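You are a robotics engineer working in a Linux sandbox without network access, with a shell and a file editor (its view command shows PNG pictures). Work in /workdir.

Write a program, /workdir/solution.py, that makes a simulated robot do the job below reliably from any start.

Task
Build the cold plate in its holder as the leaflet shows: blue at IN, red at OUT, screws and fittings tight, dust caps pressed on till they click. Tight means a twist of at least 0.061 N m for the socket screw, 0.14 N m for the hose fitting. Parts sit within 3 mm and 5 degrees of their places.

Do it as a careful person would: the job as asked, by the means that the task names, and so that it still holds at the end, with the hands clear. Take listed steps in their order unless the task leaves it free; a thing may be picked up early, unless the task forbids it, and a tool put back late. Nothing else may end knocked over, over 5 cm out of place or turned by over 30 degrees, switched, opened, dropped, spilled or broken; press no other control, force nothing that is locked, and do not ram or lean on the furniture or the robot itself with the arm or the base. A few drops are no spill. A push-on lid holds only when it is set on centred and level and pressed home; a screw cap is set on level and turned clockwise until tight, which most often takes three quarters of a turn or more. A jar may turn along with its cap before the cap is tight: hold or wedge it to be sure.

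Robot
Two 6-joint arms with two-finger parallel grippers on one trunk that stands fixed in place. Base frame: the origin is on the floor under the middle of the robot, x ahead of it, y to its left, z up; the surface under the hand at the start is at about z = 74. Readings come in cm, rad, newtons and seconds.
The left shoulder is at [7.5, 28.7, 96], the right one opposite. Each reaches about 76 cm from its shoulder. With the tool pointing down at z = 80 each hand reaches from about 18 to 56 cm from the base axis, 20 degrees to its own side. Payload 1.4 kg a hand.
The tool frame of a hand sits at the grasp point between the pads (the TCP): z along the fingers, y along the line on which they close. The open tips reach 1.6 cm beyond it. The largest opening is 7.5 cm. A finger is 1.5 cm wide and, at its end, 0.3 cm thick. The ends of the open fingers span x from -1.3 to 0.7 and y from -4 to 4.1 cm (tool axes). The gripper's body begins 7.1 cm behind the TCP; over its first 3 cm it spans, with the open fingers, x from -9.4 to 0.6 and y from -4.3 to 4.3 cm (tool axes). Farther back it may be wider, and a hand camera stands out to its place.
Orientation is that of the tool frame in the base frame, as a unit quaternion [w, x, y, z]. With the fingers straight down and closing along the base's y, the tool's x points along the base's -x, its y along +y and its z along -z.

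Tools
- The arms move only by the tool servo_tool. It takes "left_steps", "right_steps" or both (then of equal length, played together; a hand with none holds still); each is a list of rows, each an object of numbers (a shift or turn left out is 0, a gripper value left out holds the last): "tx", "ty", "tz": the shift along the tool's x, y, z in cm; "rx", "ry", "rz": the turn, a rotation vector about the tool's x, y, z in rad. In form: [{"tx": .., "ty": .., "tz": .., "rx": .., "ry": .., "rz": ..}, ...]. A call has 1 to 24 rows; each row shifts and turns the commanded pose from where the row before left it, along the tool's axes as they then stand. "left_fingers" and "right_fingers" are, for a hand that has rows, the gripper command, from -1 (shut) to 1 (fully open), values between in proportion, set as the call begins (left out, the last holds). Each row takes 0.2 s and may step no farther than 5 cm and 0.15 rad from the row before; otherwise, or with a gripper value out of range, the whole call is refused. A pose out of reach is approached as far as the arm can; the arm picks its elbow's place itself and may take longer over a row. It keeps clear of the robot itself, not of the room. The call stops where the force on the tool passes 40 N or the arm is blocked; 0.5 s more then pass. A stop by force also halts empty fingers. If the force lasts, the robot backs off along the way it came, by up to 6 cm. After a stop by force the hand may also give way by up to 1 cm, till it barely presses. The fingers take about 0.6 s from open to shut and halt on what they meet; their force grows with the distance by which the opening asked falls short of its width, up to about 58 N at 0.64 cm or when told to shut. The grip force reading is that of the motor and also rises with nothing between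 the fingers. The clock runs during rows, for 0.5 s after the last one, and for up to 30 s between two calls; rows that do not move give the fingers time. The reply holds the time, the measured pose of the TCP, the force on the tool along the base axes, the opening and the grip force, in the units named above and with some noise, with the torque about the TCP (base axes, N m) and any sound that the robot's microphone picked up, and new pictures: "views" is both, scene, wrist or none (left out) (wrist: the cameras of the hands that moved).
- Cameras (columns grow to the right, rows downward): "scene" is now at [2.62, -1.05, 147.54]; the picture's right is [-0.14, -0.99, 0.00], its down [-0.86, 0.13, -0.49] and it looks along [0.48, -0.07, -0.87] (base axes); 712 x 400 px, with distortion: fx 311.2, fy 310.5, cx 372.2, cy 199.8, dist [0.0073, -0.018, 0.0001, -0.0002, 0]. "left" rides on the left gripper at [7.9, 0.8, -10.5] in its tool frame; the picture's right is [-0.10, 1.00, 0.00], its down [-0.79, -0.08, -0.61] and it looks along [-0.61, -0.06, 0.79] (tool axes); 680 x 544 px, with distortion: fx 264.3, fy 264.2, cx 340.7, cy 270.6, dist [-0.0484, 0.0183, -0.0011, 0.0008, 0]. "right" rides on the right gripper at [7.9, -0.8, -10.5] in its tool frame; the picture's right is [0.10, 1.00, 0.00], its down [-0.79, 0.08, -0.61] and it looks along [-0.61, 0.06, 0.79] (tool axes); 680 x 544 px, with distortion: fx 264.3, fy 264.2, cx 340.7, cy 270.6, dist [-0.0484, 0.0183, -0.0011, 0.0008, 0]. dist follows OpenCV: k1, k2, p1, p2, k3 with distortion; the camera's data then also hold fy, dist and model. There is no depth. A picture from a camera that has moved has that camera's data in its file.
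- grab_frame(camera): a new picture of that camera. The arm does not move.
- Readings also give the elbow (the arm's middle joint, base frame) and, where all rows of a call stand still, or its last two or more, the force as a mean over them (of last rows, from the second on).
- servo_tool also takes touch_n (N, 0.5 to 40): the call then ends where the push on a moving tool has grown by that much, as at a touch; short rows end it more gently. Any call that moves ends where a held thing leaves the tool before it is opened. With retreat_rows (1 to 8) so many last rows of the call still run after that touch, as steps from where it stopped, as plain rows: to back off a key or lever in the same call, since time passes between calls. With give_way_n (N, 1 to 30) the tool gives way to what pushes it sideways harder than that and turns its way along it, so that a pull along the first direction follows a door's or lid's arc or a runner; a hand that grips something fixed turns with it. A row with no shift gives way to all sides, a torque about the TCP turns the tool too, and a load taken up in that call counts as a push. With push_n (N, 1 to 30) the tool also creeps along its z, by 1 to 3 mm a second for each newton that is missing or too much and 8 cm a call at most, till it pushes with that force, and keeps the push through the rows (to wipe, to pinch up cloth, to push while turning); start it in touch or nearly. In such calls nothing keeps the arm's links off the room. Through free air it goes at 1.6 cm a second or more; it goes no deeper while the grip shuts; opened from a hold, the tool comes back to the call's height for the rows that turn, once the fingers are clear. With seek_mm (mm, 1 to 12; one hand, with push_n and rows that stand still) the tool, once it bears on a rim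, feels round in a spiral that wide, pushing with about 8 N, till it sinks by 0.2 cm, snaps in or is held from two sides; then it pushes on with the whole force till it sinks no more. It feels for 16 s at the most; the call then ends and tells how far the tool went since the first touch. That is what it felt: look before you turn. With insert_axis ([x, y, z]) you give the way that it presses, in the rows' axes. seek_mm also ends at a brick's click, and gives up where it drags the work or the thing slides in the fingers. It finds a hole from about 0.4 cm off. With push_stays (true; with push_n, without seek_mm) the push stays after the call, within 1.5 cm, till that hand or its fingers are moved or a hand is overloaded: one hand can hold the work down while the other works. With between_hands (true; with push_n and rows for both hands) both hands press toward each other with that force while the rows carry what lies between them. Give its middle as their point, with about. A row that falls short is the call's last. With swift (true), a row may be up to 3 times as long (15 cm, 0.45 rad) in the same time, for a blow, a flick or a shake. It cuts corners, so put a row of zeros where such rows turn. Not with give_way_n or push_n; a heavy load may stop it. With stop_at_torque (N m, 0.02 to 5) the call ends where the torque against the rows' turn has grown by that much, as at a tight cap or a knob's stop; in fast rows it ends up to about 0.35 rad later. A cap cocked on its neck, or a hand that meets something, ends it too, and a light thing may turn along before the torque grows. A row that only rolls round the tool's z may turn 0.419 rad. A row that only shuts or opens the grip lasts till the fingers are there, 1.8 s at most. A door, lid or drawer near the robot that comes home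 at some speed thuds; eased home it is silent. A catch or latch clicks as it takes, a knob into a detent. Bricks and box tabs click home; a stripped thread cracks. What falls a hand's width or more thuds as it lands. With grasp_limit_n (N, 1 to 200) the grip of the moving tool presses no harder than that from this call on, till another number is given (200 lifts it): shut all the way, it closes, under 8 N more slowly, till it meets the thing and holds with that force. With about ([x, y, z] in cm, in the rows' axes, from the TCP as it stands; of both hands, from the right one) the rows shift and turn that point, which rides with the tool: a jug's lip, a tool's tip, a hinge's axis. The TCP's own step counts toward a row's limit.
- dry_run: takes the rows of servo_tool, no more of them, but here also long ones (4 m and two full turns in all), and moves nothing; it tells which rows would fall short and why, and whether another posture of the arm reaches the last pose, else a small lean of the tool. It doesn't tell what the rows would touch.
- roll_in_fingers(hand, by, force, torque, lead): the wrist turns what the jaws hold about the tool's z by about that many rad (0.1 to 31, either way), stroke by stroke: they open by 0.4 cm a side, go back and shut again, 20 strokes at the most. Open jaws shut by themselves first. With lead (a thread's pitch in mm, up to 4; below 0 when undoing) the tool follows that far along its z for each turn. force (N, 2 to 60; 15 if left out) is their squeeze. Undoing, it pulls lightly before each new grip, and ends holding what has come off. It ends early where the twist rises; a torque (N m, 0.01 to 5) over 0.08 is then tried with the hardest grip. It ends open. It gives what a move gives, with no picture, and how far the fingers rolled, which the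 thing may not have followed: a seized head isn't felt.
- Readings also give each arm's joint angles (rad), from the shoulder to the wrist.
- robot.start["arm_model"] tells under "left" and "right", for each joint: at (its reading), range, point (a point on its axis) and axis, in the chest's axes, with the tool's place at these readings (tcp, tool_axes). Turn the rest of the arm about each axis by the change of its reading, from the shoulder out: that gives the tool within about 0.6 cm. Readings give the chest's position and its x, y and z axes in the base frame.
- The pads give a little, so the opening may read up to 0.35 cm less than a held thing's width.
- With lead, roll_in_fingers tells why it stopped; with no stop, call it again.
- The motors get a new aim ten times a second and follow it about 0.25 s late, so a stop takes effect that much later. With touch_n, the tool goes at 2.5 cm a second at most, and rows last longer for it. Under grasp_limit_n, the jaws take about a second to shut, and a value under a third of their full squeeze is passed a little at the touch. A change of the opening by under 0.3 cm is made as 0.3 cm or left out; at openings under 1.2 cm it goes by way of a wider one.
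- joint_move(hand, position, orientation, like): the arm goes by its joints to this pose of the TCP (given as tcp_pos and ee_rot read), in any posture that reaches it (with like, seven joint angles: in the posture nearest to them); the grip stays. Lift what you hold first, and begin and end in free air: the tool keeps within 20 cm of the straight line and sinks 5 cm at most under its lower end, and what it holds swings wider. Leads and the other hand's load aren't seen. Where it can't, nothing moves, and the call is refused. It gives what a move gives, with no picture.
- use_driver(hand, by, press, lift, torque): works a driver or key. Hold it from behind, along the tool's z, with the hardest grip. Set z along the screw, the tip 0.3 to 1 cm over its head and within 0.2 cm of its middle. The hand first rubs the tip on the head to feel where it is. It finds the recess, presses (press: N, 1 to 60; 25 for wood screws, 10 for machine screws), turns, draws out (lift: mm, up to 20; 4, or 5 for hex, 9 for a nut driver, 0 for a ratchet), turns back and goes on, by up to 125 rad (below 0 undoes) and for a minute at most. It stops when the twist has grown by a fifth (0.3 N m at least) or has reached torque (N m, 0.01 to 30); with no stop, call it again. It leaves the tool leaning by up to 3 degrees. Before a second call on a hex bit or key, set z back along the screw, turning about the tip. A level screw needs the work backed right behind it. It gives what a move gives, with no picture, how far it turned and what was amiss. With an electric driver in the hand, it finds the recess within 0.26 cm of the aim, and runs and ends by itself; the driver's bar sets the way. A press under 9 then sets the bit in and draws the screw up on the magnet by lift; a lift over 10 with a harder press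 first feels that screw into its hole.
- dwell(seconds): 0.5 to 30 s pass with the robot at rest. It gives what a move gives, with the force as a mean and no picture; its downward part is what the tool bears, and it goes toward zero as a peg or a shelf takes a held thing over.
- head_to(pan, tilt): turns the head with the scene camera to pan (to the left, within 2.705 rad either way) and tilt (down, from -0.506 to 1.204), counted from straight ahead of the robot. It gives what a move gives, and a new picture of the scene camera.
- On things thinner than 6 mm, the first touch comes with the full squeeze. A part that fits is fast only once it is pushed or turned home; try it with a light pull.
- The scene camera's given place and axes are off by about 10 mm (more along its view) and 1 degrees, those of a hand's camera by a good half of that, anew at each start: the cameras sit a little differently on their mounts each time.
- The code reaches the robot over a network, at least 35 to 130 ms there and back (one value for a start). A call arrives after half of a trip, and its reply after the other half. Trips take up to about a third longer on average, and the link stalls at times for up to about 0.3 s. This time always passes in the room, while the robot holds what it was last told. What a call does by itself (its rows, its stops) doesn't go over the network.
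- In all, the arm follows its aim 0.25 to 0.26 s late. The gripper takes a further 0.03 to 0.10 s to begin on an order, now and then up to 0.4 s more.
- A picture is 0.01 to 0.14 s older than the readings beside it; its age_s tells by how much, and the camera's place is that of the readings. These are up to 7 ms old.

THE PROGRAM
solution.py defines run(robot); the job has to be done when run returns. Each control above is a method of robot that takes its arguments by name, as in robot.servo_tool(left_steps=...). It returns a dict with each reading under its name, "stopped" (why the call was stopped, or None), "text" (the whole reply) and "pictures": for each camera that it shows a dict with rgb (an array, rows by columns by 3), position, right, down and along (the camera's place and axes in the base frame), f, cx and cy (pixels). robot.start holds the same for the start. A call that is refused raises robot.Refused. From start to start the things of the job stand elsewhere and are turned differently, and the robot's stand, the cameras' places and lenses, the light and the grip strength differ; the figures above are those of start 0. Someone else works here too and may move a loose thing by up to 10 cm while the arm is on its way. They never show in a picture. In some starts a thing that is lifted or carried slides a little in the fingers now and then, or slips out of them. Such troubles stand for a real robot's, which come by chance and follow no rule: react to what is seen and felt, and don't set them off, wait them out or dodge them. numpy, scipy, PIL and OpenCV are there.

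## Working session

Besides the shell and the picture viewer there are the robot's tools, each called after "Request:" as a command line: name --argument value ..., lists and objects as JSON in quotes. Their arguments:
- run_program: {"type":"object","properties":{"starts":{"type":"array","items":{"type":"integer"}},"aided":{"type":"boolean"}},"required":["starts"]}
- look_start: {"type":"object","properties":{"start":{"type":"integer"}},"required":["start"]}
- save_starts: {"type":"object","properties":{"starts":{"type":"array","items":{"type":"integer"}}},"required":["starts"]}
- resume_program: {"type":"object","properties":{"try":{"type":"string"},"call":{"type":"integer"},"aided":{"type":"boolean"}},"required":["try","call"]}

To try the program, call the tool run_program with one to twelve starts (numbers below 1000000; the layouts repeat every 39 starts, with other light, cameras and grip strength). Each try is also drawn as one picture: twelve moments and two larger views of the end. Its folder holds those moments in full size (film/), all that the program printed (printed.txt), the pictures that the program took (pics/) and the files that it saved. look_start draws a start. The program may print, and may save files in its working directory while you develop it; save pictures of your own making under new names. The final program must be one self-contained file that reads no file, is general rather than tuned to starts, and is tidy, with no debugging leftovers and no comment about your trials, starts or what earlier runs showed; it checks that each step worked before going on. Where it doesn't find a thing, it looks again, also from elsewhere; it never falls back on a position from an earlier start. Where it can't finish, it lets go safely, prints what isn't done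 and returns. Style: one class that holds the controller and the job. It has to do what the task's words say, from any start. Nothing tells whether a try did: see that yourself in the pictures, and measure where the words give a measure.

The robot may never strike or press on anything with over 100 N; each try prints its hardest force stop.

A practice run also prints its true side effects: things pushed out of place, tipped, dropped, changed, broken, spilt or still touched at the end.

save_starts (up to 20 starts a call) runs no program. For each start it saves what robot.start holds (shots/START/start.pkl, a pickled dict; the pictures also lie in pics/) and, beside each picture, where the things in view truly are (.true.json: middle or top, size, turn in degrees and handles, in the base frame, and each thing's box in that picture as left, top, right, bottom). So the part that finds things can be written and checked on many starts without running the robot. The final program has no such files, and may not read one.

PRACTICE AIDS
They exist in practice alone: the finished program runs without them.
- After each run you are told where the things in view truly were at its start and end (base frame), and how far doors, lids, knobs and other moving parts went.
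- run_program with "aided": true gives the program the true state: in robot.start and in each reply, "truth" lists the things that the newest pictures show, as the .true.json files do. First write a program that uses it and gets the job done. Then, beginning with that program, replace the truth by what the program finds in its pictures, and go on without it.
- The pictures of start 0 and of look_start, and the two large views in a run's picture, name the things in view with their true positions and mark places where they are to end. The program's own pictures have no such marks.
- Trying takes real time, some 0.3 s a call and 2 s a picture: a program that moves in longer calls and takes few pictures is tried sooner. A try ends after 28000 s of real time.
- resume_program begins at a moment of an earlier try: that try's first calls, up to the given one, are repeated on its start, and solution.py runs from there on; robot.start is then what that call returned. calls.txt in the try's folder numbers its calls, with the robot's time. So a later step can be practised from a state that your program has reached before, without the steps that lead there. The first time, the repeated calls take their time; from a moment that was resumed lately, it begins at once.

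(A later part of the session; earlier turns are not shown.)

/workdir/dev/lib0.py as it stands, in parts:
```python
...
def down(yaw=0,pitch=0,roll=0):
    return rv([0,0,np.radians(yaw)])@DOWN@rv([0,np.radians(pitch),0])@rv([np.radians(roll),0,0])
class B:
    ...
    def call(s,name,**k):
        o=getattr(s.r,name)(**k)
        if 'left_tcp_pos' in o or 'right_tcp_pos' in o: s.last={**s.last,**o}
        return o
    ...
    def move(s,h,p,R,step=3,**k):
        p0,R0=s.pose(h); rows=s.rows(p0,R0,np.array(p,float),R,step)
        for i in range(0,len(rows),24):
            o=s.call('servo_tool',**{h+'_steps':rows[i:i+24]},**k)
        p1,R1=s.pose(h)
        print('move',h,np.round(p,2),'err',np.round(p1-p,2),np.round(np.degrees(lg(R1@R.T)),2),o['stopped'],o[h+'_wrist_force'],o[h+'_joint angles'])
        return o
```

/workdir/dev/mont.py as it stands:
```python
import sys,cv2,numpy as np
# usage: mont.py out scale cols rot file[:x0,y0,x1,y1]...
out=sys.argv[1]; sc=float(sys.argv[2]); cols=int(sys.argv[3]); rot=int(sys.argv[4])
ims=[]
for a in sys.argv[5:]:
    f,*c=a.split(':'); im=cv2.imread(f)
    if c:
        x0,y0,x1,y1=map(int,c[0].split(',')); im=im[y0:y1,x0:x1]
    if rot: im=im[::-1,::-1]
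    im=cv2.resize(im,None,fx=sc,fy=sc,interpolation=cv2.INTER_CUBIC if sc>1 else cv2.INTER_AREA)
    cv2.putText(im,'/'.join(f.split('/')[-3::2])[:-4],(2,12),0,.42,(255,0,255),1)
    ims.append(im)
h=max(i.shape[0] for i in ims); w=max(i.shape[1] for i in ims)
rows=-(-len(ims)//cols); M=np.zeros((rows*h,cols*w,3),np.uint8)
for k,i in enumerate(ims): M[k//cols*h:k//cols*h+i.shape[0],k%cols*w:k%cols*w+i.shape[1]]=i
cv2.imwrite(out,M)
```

View /tmp/a.png

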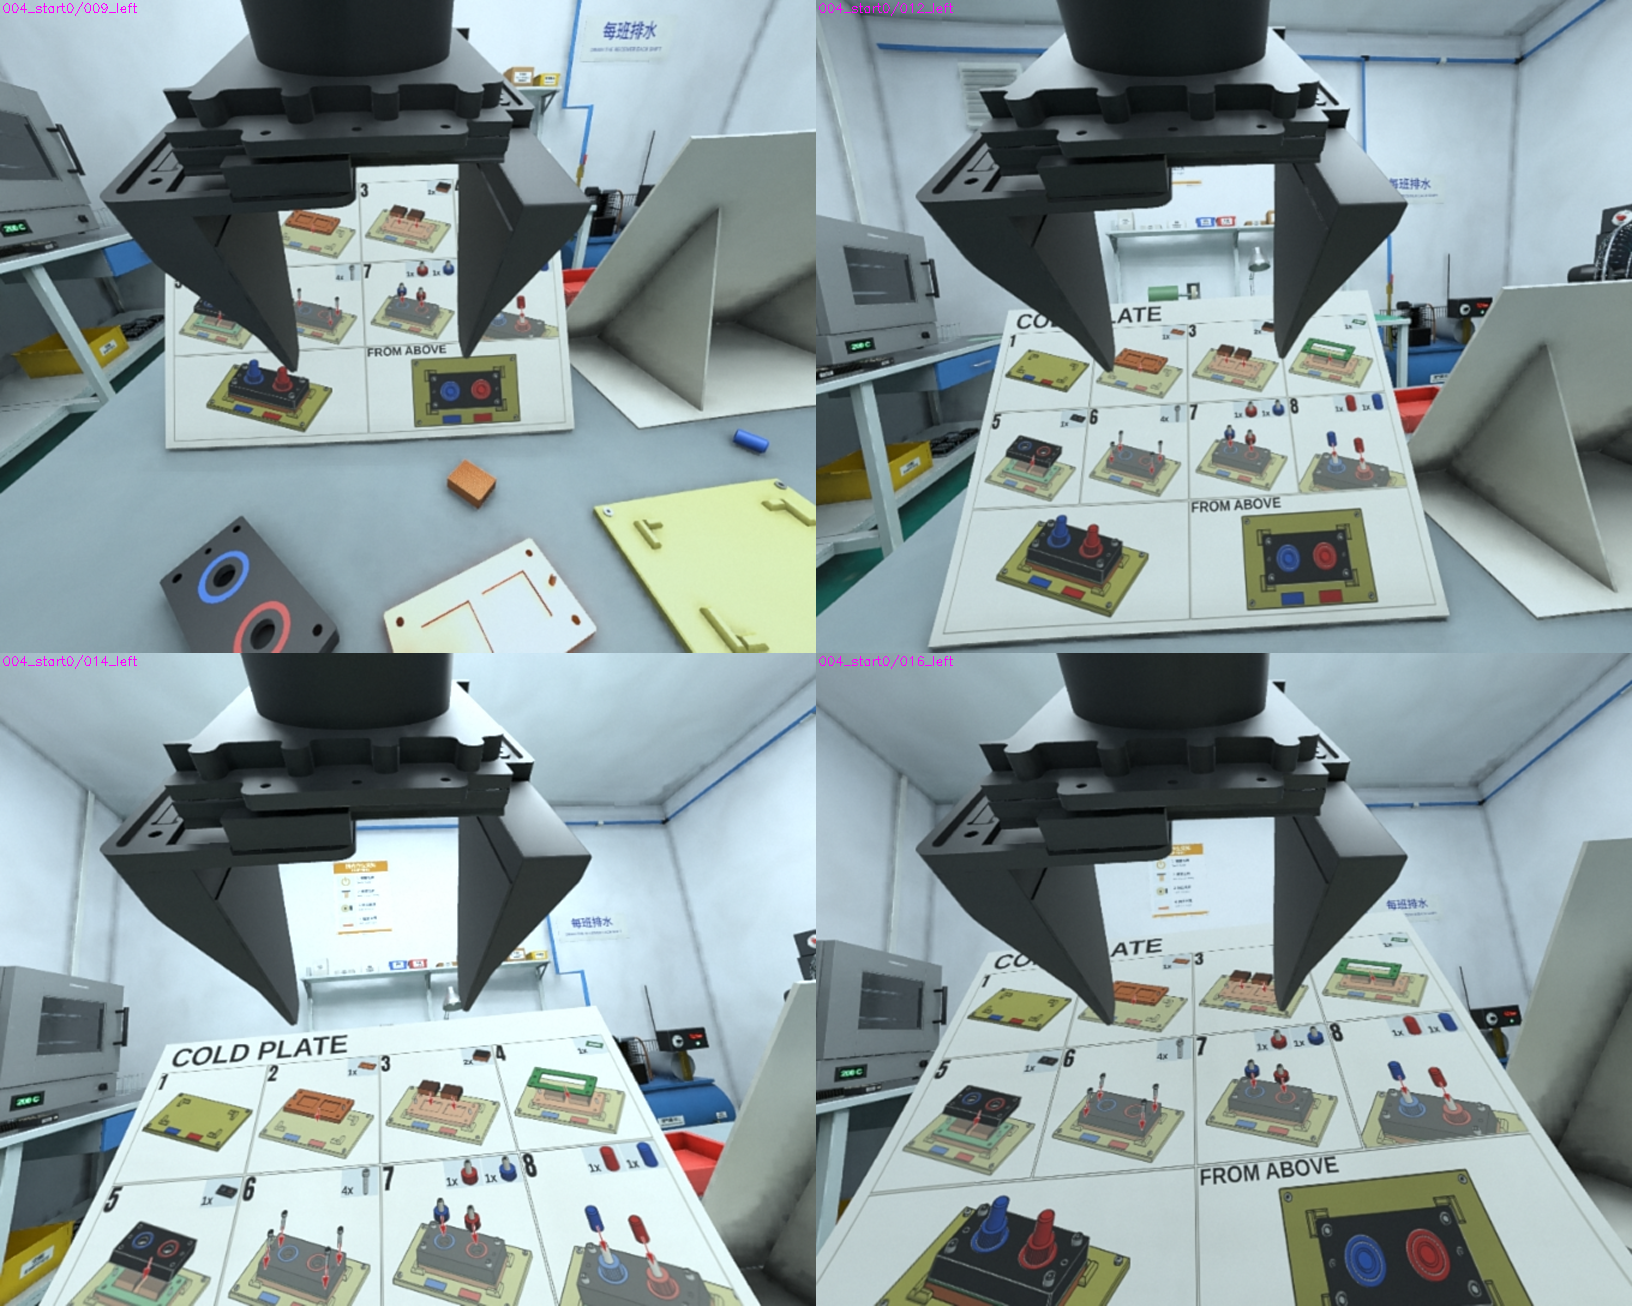

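View /tmp/b.png

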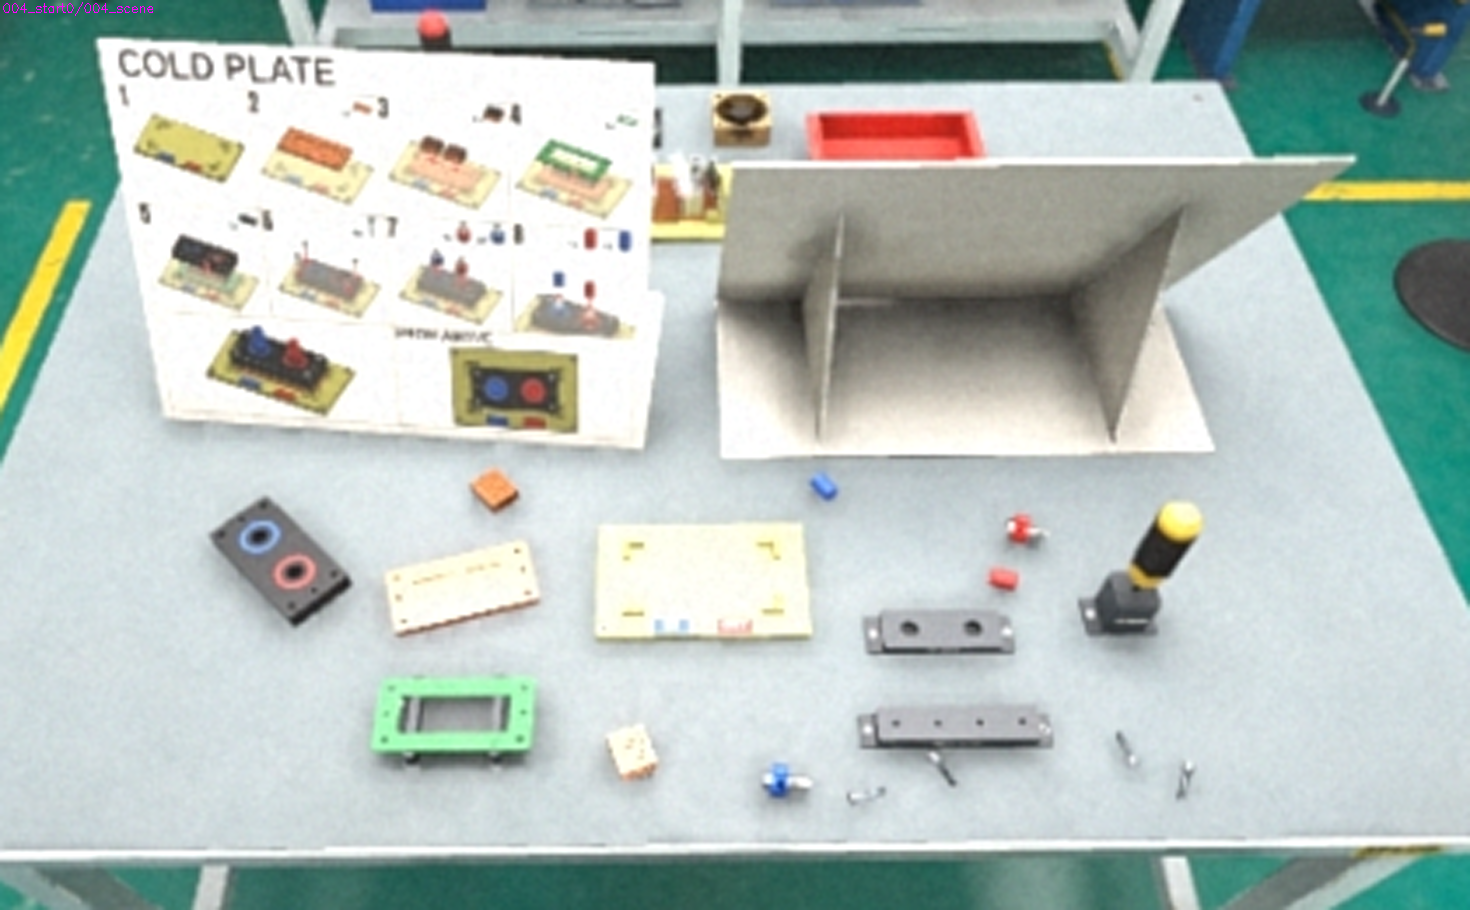

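```bash
cd /workdir && cat > dev/e1.py <<'E'
def run(robot):
    b=B(robot)
    def look(h,p,R):
        b.move(h,p,R); t=time.time(); b.call('grab_frame',camera=h); print('pic',time.time()-t)
    b.move('right',[20,-45,100],down(-40))
    for y in (34,22,10):
        look('left',[66,y,99],down(0,-45))
    for y in (10,22,34):
        look('left',[62,y,89],down(0,-40))
    b.move('left',[55,31,85],down(0))
    look('left',[56,31,78.5],down(0))
    look('left',[54,17,78.5],down(0))
    look('left',[52,0,78],down(0))
    look('left',[45,0,78],down(0))
    look('left',[40,3,78],down(0))
    b.move('left',[40,3,80],down(0))
    look('left',[42,16,79],down(0))
    look('left',[37,16,80],down(0,-35))
    look('left',[36,3,79],down(0,-35))
    look('left',[49,0,80],down(0,-35))
    look('left',[51,17,81],down(0,-35))
    look('left',[53,31,81],down(0,-35))
    b.move('left',[45,31,95],down(0))
    b.move('left',[20,45,100],down(40))
    b.move('right',[30,-25,98],down(0))
    look('right',[37,-10,78.5],down(0))
    look('right',[40,-18,79],down(0))
    look('right',[47,-18,79],down(0))
    look('right',[55,-23,79],down(0))
    look('right',[58,-12,79],down(0))
    look('right',[45,-19,81],down(0,-35))
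    look('right',[37,-18,80],down(0,-35))
    look('right',[34,-10,79],down(0,-40))
    b.move('right',[30,-20,85],down(0,-35))
    look('right',[38,-34,81],down(0,-45))
    look('right',[39,-34,90],down(0,-55))
    b.move('right',[39,-34,95],down(0,-20))
    look('right',[48,-34,92],down(0))
E
cat dev/lib0.py dev/e1.py > solution.py
```

```text
(no output)
```

Request:
run_program --starts '[0]' --aided true

```text
start 0: the program ran to its end; ended at 63 s after 64 calls; force stops 0; side effects: none; picture: runs/005_start0/film.png
truly, at the start (base frame, cm): copper base plate middle [48.0, 16.8, 74.9], turned 105.0 degrees; skived fin insert middle [33.9, 3.3, 74.6], turned -160.0 degrees; skived fin insert middle [57.3, 15.0, 74.6], turned 40.0 degrees; fibre gasket middle [36.5, 16.0, 75.8], turned -90.0 degrees; manifold block middle [50.6, 31.5, 74.8], turned -135.0 degrees; socket screw middle [32.5, -18.7, 74.3], turned 124.0 degrees; socket screw middle [30.7, -13.2, 74.3], turned -146.0 degrees; socket screw middle [31.4, -35.5, 74.3], turned -134.0 degrees; socket screw middle [34.0, -32.0, 74.3], turned -61.0 degrees; hose fitting middle [31.4, -7.5, 75.1], turned -97.0 degrees; dust cap middle [57.3, -12.4, 74.7], turned 34.0 degrees; hose fitting middle [52.5, -28.1, 75.1], turned -105.0 degrees; dust cap middle [48.1, -25.6, 74.7], turned 72.0 degrees; hex driver middle [45.1, -34.1, 80.9], turned -90.0 degrees
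truly, at the end (base frame, cm): copper base plate middle [48.0, 16.8, 74.9], turned 105.0 degrees; skived fin insert middle [33.9, 3.3, 74.6], turned -160.0 degrees; skived fin insert middle [54.6, 9.1, 74.6], turned 44.0 degrees; fibre gasket middle [36.5, 16.0, 75.8], turned -90.0 degrees; manifold block middle [50.6, 31.5, 74.8], turned -135.0 degrees; socket screw middle [32.5, -18.7, 74.3], turned 124.0 degrees; socket screw middle [31.4, -35.5, 74.3], turned -134.0 degrees; socket screw middle [34.0, -32.0, 74.3], turned -61.0 degrees; hose fitting middle [31.4, -7.5, 75.1], turned -97.0 degrees; dust cap middle [57.3, -12.4, 74.7], turned 34.0 degrees; hose fitting middle [52.5, -28.1, 75.1], turned -105.0 degrees; dust cap middle [48.1, -25.6, 74.7], turned 72.0 degrees; hex driver middle [45.1, -34.1, 80.9], turned -90.0 degrees; fansink leaflet middle [70.6, -25.0, 87.3], turned 90.0 degrees
08862305
move left [45 31 95] err [-0.08 -0.01  0.83] [-0.46 -1.6  -0.23] None [-0.8, 0.8, -1.2] [-0.024, 0.634, 0.0, 1.072, 1.41, 1.564, -0.028]
move left [ 20  45 100] err [ 0.52  0.42 -0.15] [0.69 0.13 0.13] None [2.2, 1.9, 1.4] [-0.789, -0.066, 0.0, 1.815, 1.386, 1.581, -0.089]
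move right [ 30 -25  98] err [-0.41  0.1   0.25] [0.8  0.34 0.34] None [-3.1, -1.1, -1.6] [0.173, 0.051, 0.0, 1.765, 1.33, 1.557, 0.168]
move right [ 37.  -10.   78.5] err [ 0.15 -0.21  0.12] [0.34 0.23 0.  ] None [-3.2, -1.4, 0.9] [0.504, 0.714, 0.0, 1.655, 0.775, 1.564, 0.504]
pic 0.9132711887359619
move right [ 40 -18  79] err [ 0.1   0.31 -0.67] [-0.46  0.34 -0.34] None [2.1, 1.1, -1.5] [0.312, 0.716, 0.0, 1.665, 0.768, 1.578, 0.316]
pic 0.8394839763641357
move right [ 47 -18  79] err [0.04 0.13 0.94] [-0.23 -1.15  0.34] None [-6.6, -0.8, 0.5] [0.264, 0.904, 0.0, 1.241, 0.977, 1.58, 0.26]
pic 1.0339932441711426
move right [ 55 -23  79] err [-0.96  0.6  -0.27] [-0.46  0.34  0.11] None [-1.7, -0.4, 0.4] [0.147, 1.403, 0.0, 0.316, 1.429, 1.578, 0.145]
pic 0.8324258327484131
move right [ 58 -12  79] err [ -4.01 -10.41  -0.21] [-0.46  0.46  0.11] None [-0.4, 0.2, -0.3] [0.147, 1.415, 0.0, 0.288, 1.449, 1.578, 0.145]
pic 0.8158905506134033
move right [ 45 -19  81] err [ 0.22 -0.02 -0.5 ] [ 0.36  0.34 -0.01] None [3.0, 0.2, -2.2] [0.314, 0.415, 0.0, 2.15, -0.009, 1.742, 0.265]
pic 0.8847615718841553
move right [ 37 -18  80] err [-0.03 -0.03  0.02] [-0.11  0.2  -0.03] None [2.5, 2.0, -1.2] [0.447, 0.216, 0.0, 2.466, -0.101, 1.822, 0.375]
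pic 1.082467794418335
move right [ 34 -10  79] err [-0.28 -0.23  0.22] [ 0.1  -0.24  0.4 ] None [-0.9, -2.5, 1.6] [0.77, 0.284, 0.0, 2.459, -0.152, 2.032, 0.632]
pic 1.0673182010650635
move right [ 30 -20  85] err [ 2.28  5.63 -3.05] [ 0.46 -3.9  -0.7 ] None [0.5, 0.9, -0.8] [0.681, 0.061, 0.0, 2.567, -0.047, 1.979, 0.578]
move right [ 38 -34  81] err [-0.45 -0.23 -0.07] [-0.17  1.42 -0.19] None [-1.1, 0.9, -0.6] [-0.178, 0.093, 0.0, 2.695, -0.398, 1.454, -0.129]
pic 0.916928768157959
move right [ 39 -34  90] err [ 0.08 -0.09 -0.28] [-0.62 -0.03  0.45] None [2.1, 0.9, -2.5] [-0.183, -0.241, 0.0, 2.663, -0.234, 1.419, -0.12]
pic 1.1402363777160645
move right [ 39 -34  95] err [-0.07  0.06  0.41] [ 0.72 -0.98 -0.11] None [-2.9, -0.8, -2.0] [-0.133, 0.063, 0.0, 1.864, 0.852, 1.511, -0.119]
move right [ 48 -34  92] err [ 0.05 -0.1   0.24] [-0.11 -0.11  0.34] None [-6.8, 0.1, -1.9] [-0.087, 0.829, 0.0, 0.883, 1.426, 1.573, -0.093]
pic 0.8794052600860596
```

```bash
cd /workdir; R=$(ls -d runs/* | tail -1); grep -v ^pic $R/printed.txt | cut -c1-170; grep ^pic $R/printed.txt | head -3; ls $R/pics/*.png | xargs -n1 basename | tr '\n' ' '
```

```text
move right [ 20 -45 100] err [-0.18 -0.05 -0.14] [-0.18  0.19 -0.13] None [-1.6, 2.1, -2.0] [-0.801, -0.091, 0.0, 1.838, 1.395, 1.576, -0.101]
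move left [66 34 99] err [-0.4  -0.16  0.4 ] [0.23 0.33 0.34] None [-9.1, -0.8, -3.0] [-0.073, 0.824, 0.0, 0.759, 0.778, 1.527, -0.051]
move left [66 22 99] err [0.31 0.37 0.14] [-0.29 -0.69 -0.49] None [-2.1, 0.9, 0.1] [0.143, 0.876, 0.0, 0.686, 0.785, 1.663, 0.099]
move left [66 10 99] err [-0.02  4.79  0.14] [-0.12 -0.8  -0.3 ] None [0.1, 0.2, 0.0] [0.286, 1.082, 0.0, 0.284, 0.995, 1.768, 0.201]
move left [62 10 89] err [ 0.01  0.38 -1.21] [0.5  1.46 0.3 ] None [-1.3, -0.7, -0.4] [0.384, 0.946, 0.0, 0.941, 0.621, 1.817, 0.305]
move left [62 22 89] err [-0.22 -0.42 -0.27] [-0.01  0.12  0.36] None [0.9, -1.2, -0.3] [0.173, 0.745, 0.0, 1.279, 0.429, 1.684, 0.138]
move left [62 34 89] err [-0.08 -0.01 -0.21] [-0.19  0.12  0.18] None [-4.1, -0.6, -1.6] [-0.084, 0.726, 0.0, 1.312, 0.41, 1.515, -0.059]
move left [55 31 85] err [1.09 0.75 0.94] [-0.69 -7.22 -0.8 ] None [2.5, 0.6, -0.2] [-0.037, 1.225, 0.0, 0.368, 1.421, 1.555, -0.047]
move left [56.  31.  78.5] err [0.12 0.6  6.47] [-0.34 -6.42 -0.34] None [-3.6, 0.4, 0.6] [-0.031, 1.271, 0.0, 0.321, 1.438, 1.562, -0.037]
move left [54.  17.  78.5] err [0.57 3.98 1.92] [-0.23 -1.95 -0.34] None [-1.6, 2.1, 0.7] [0.169, 1.368, 0.0, 0.314, 1.424, 1.573, 0.166]
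move left [52  0 78] err [ 2.14 18.47  2.03] [-0.46 -1.95 -0.11] None [-1.3, -0.3, 0.7] [0.216, 1.395, 0.0, 0.274, 1.438, 1.573, 0.215]
move left [45  0 78] err [-0.03 -0.26 -0.03] [0.   0.11 0.23] None [2.9, -2.7, -0.3] [0.607, 1.335, 0.0, 0.482, 1.325, 1.569, 0.611]
move left [40  3 78] err [-0.37  0.32 -1.28] [1.15 1.6  0.23] None [4.4, -3.5, -1.3] [0.611, 0.988, 0.0, 1.227, 0.96, 1.571, 0.614]
move left [40  3 80] err [-0.13  0.04 -0.13] [ 0.   -0.23  0.  ] None [3.2, -2.5, -2.0] [0.614, 0.913, 0.0, 1.229, 0.997, 1.573, 0.614]
move left [42 16 79] err [ 0.14 -0.18  0.18] [ 0.34 -0.34  0.11] None [4.8, -2.2, -1.0] [0.339, 0.775, 0.0, 1.513, 0.848, 1.578, 0.34]
move left [37 16 80] err [0.08 0.01 0.38] [-0.84  0.45 -0.38] None [2.0, -1.2, -0.9] [0.497, 0.23, 0.0, 2.423, -0.065, 1.829, 0.421]
move left [36  3 79] err [-0.09  0.14  0.36] [-0.18 -0.89 -0.18] None [-1.4, 3.7, 1.0] [0.846, 0.482, 0.0, 2.087, 0.122, 2.021, 0.74]
move left [49  0 80] err [ 0.11 -0.19  0.34] [-0.36 -0.75  0.37] None [-4.4, 3.4, 0.0] [0.684, 0.826, 0.0, 1.438, 0.368, 1.948, 0.593]
move left [51 17 81] err [ 0.05 -0.04 -0.85] [0.87 1.39 0.28] None [2.5, -1.6, -0.8] [0.325, 0.62, 0.0, 1.819, 0.145, 1.763, 0.269]
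move left [53 31 81] err [-0.29 -0.02 -0.39] [-0.18  0.7  -0.18] None [3.2, 0.3, -1.6] [-0.026, 0.586, 0.0, 1.866, 0.091, 1.55, -0.021]
move left [45 31 95] err [-0.08 -0.01  0.83] [-0.46 -1.6  -0.23] None [-0.8, 0.8, -1.2] [-0.024, 0.634, 0.0, 1.072, 1.41, 1.564, -0.028]
move left [ 20  45 100] err [ 0.52  0.42 -0.15] [0.69 0.13 0.13] None [2.2, 1.9, 1.4] [-0.789, -0.066, 0.0, 1.815, 1.386, 1.581, -0.089]
move right [ 30 -25  98] err [-0.41  0.1   0.25] [0.8  0.34 0.34] None [-3.1, -1.1, -1.6] [0.173, 0.051, 0.0, 1.765, 1.33, 1.557, 0.168]
move right [ 37.  -10.   78.5] err [ 0.15 -0.21  0.12] [0.34 0.23 0.  ] None [-3.2, -1.4, 0.9] [0.504, 0.714, 0.0, 1.655, 0.775, 1.564, 0.504]
move right [ 40 -18  79] err [ 0.1   0.31 -0.67] [-0.46  0.34 -0.34] None [2.1, 1.1, -1.5] [0.312, 0.716, 0.0, 1.665, 0.768, 1.578, 0.316]
move right [ 47 -18  79] err [0.04 0.13 0.94] [-0.23 -1.15  0.34] None [-6.6, -0.8, 0.5] [0.264, 0.904, 0.0, 1.241, 0.977, 1.58, 0.26]
move right [ 55 -23  79] err [-0.96  0.6  -0.27] [-0.46  0.34  0.11] None [-1.7, -0.4, 0.4] [0.147, 1.403, 0.0, 0.316, 1.429, 1.578, 0.145]
move right [ 58 -12  79] err [ -4.01 -10.41  -0.21] [-0.46  0.46  0.11] None [-0.4, 0.2, -0.3] [0.147, 1.415, 0.0, 0.288, 1.449, 1.578, 0.145]
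move right [ 45 -19  81] err [ 0.22 -0.02 -0.5 ] [ 0.36  0.34 -0.01] None [3.0, 0.2, -2.2] [0.314, 0.415, 0.0, 2.15, -0.009, 1.742, 0.265]
move right [ 37 -18  80] err [-0.03 -0.03  0.02] [-0.11  0.2  -0.03] None [2.5, 2.0, -1.2] [0.447, 0.216, 0.0, 2.466, -0.101, 1.822, 0.375]
move right [ 34 -10  79] err [-0.28 -0.23  0.22] [ 0.1  -0.24  0.4 ] None [-0.9, -2.5, 1.6] [0.77, 0.284, 0.0, 2.459, -0.152, 2.032, 0.632]
move right [ 30 -20  85] err [ 2.28  5.63 -3.05] [ 0.46 -3.9  -0.7 ] None [0.5, 0.9, -0.8] [0.681, 0.061, 0.0, 2.567, -0.047, 1.979, 0.578]
move right [ 38 -34  81] err [-0.45 -0.23 -0.07] [-0.17  1.42 -0.19] None [-1.1, 0.9, -0.6] [-0.178, 0.093, 0.0, 2.695, -0.398, 1.454, -0.129]
move right [ 39 -34  90] err [ 0.08 -0.09 -0.28] [-0.62 -0.03  0.45] None [2.1, 0.9, -2.5] [-0.183, -0.241, 0.0, 2.663, -0.234, 1.419, -0.12]
move right [ 39 -34  95] err [-0.07  0.06  0.41] [ 0.72 -0.98 -0.11] None [-2.9, -0.8, -2.0] [-0.133, 0.063, 0.0, 1.864, 0.852, 1.511, -0.119]
move right [ 48 -34  92] err [ 0.05 -0.1   0.24] [-0.11 -0.11  0.34] None [-6.8, 0.1, -1.9] [-0.087, 0.829, 0.0, 0.883, 1.426, 1.573, -0.093]
pic 1.3420770168304443
pic 0.8943483829498291
pic 0.7535581588745117
000_left.png 000_right.png 000_scene.png 004_left.png 006_left.png 008_left.png 010_left.png 013_left.png 015_left.png 018_left.png 021_left.png 023_left.png 025_left.png 027_left.png 031_left.png 033_left.png 036_left.png 038_left.png 040_left.png 043_left.png 049_right.png 051_right.png 054_right.png 056_right.png 058_right.png 060_right.png 063_right.png 065_right.png 068_right.png 071_right.png 074_right.png 
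```

```bash
cd /workdir; P=runs/005_start0/pics; python3 dev/mont.py /tmp/a.png 1.25 2 1 $P/{004,006,008,010,013,015}_left.png:0,0,680,280;  python3 dev/mont.py /tmp/b.png 1.3 2 1 $P/{021,025,027,031,036,038,040,043}_left.png:40,0,640,270; python3 dev/mont.py /tmp/c.png 1.3 2 1 $P/{049,051,054,056,060,065,068,071}_right.png:40,0,640,270
```

```text
(no output)
```

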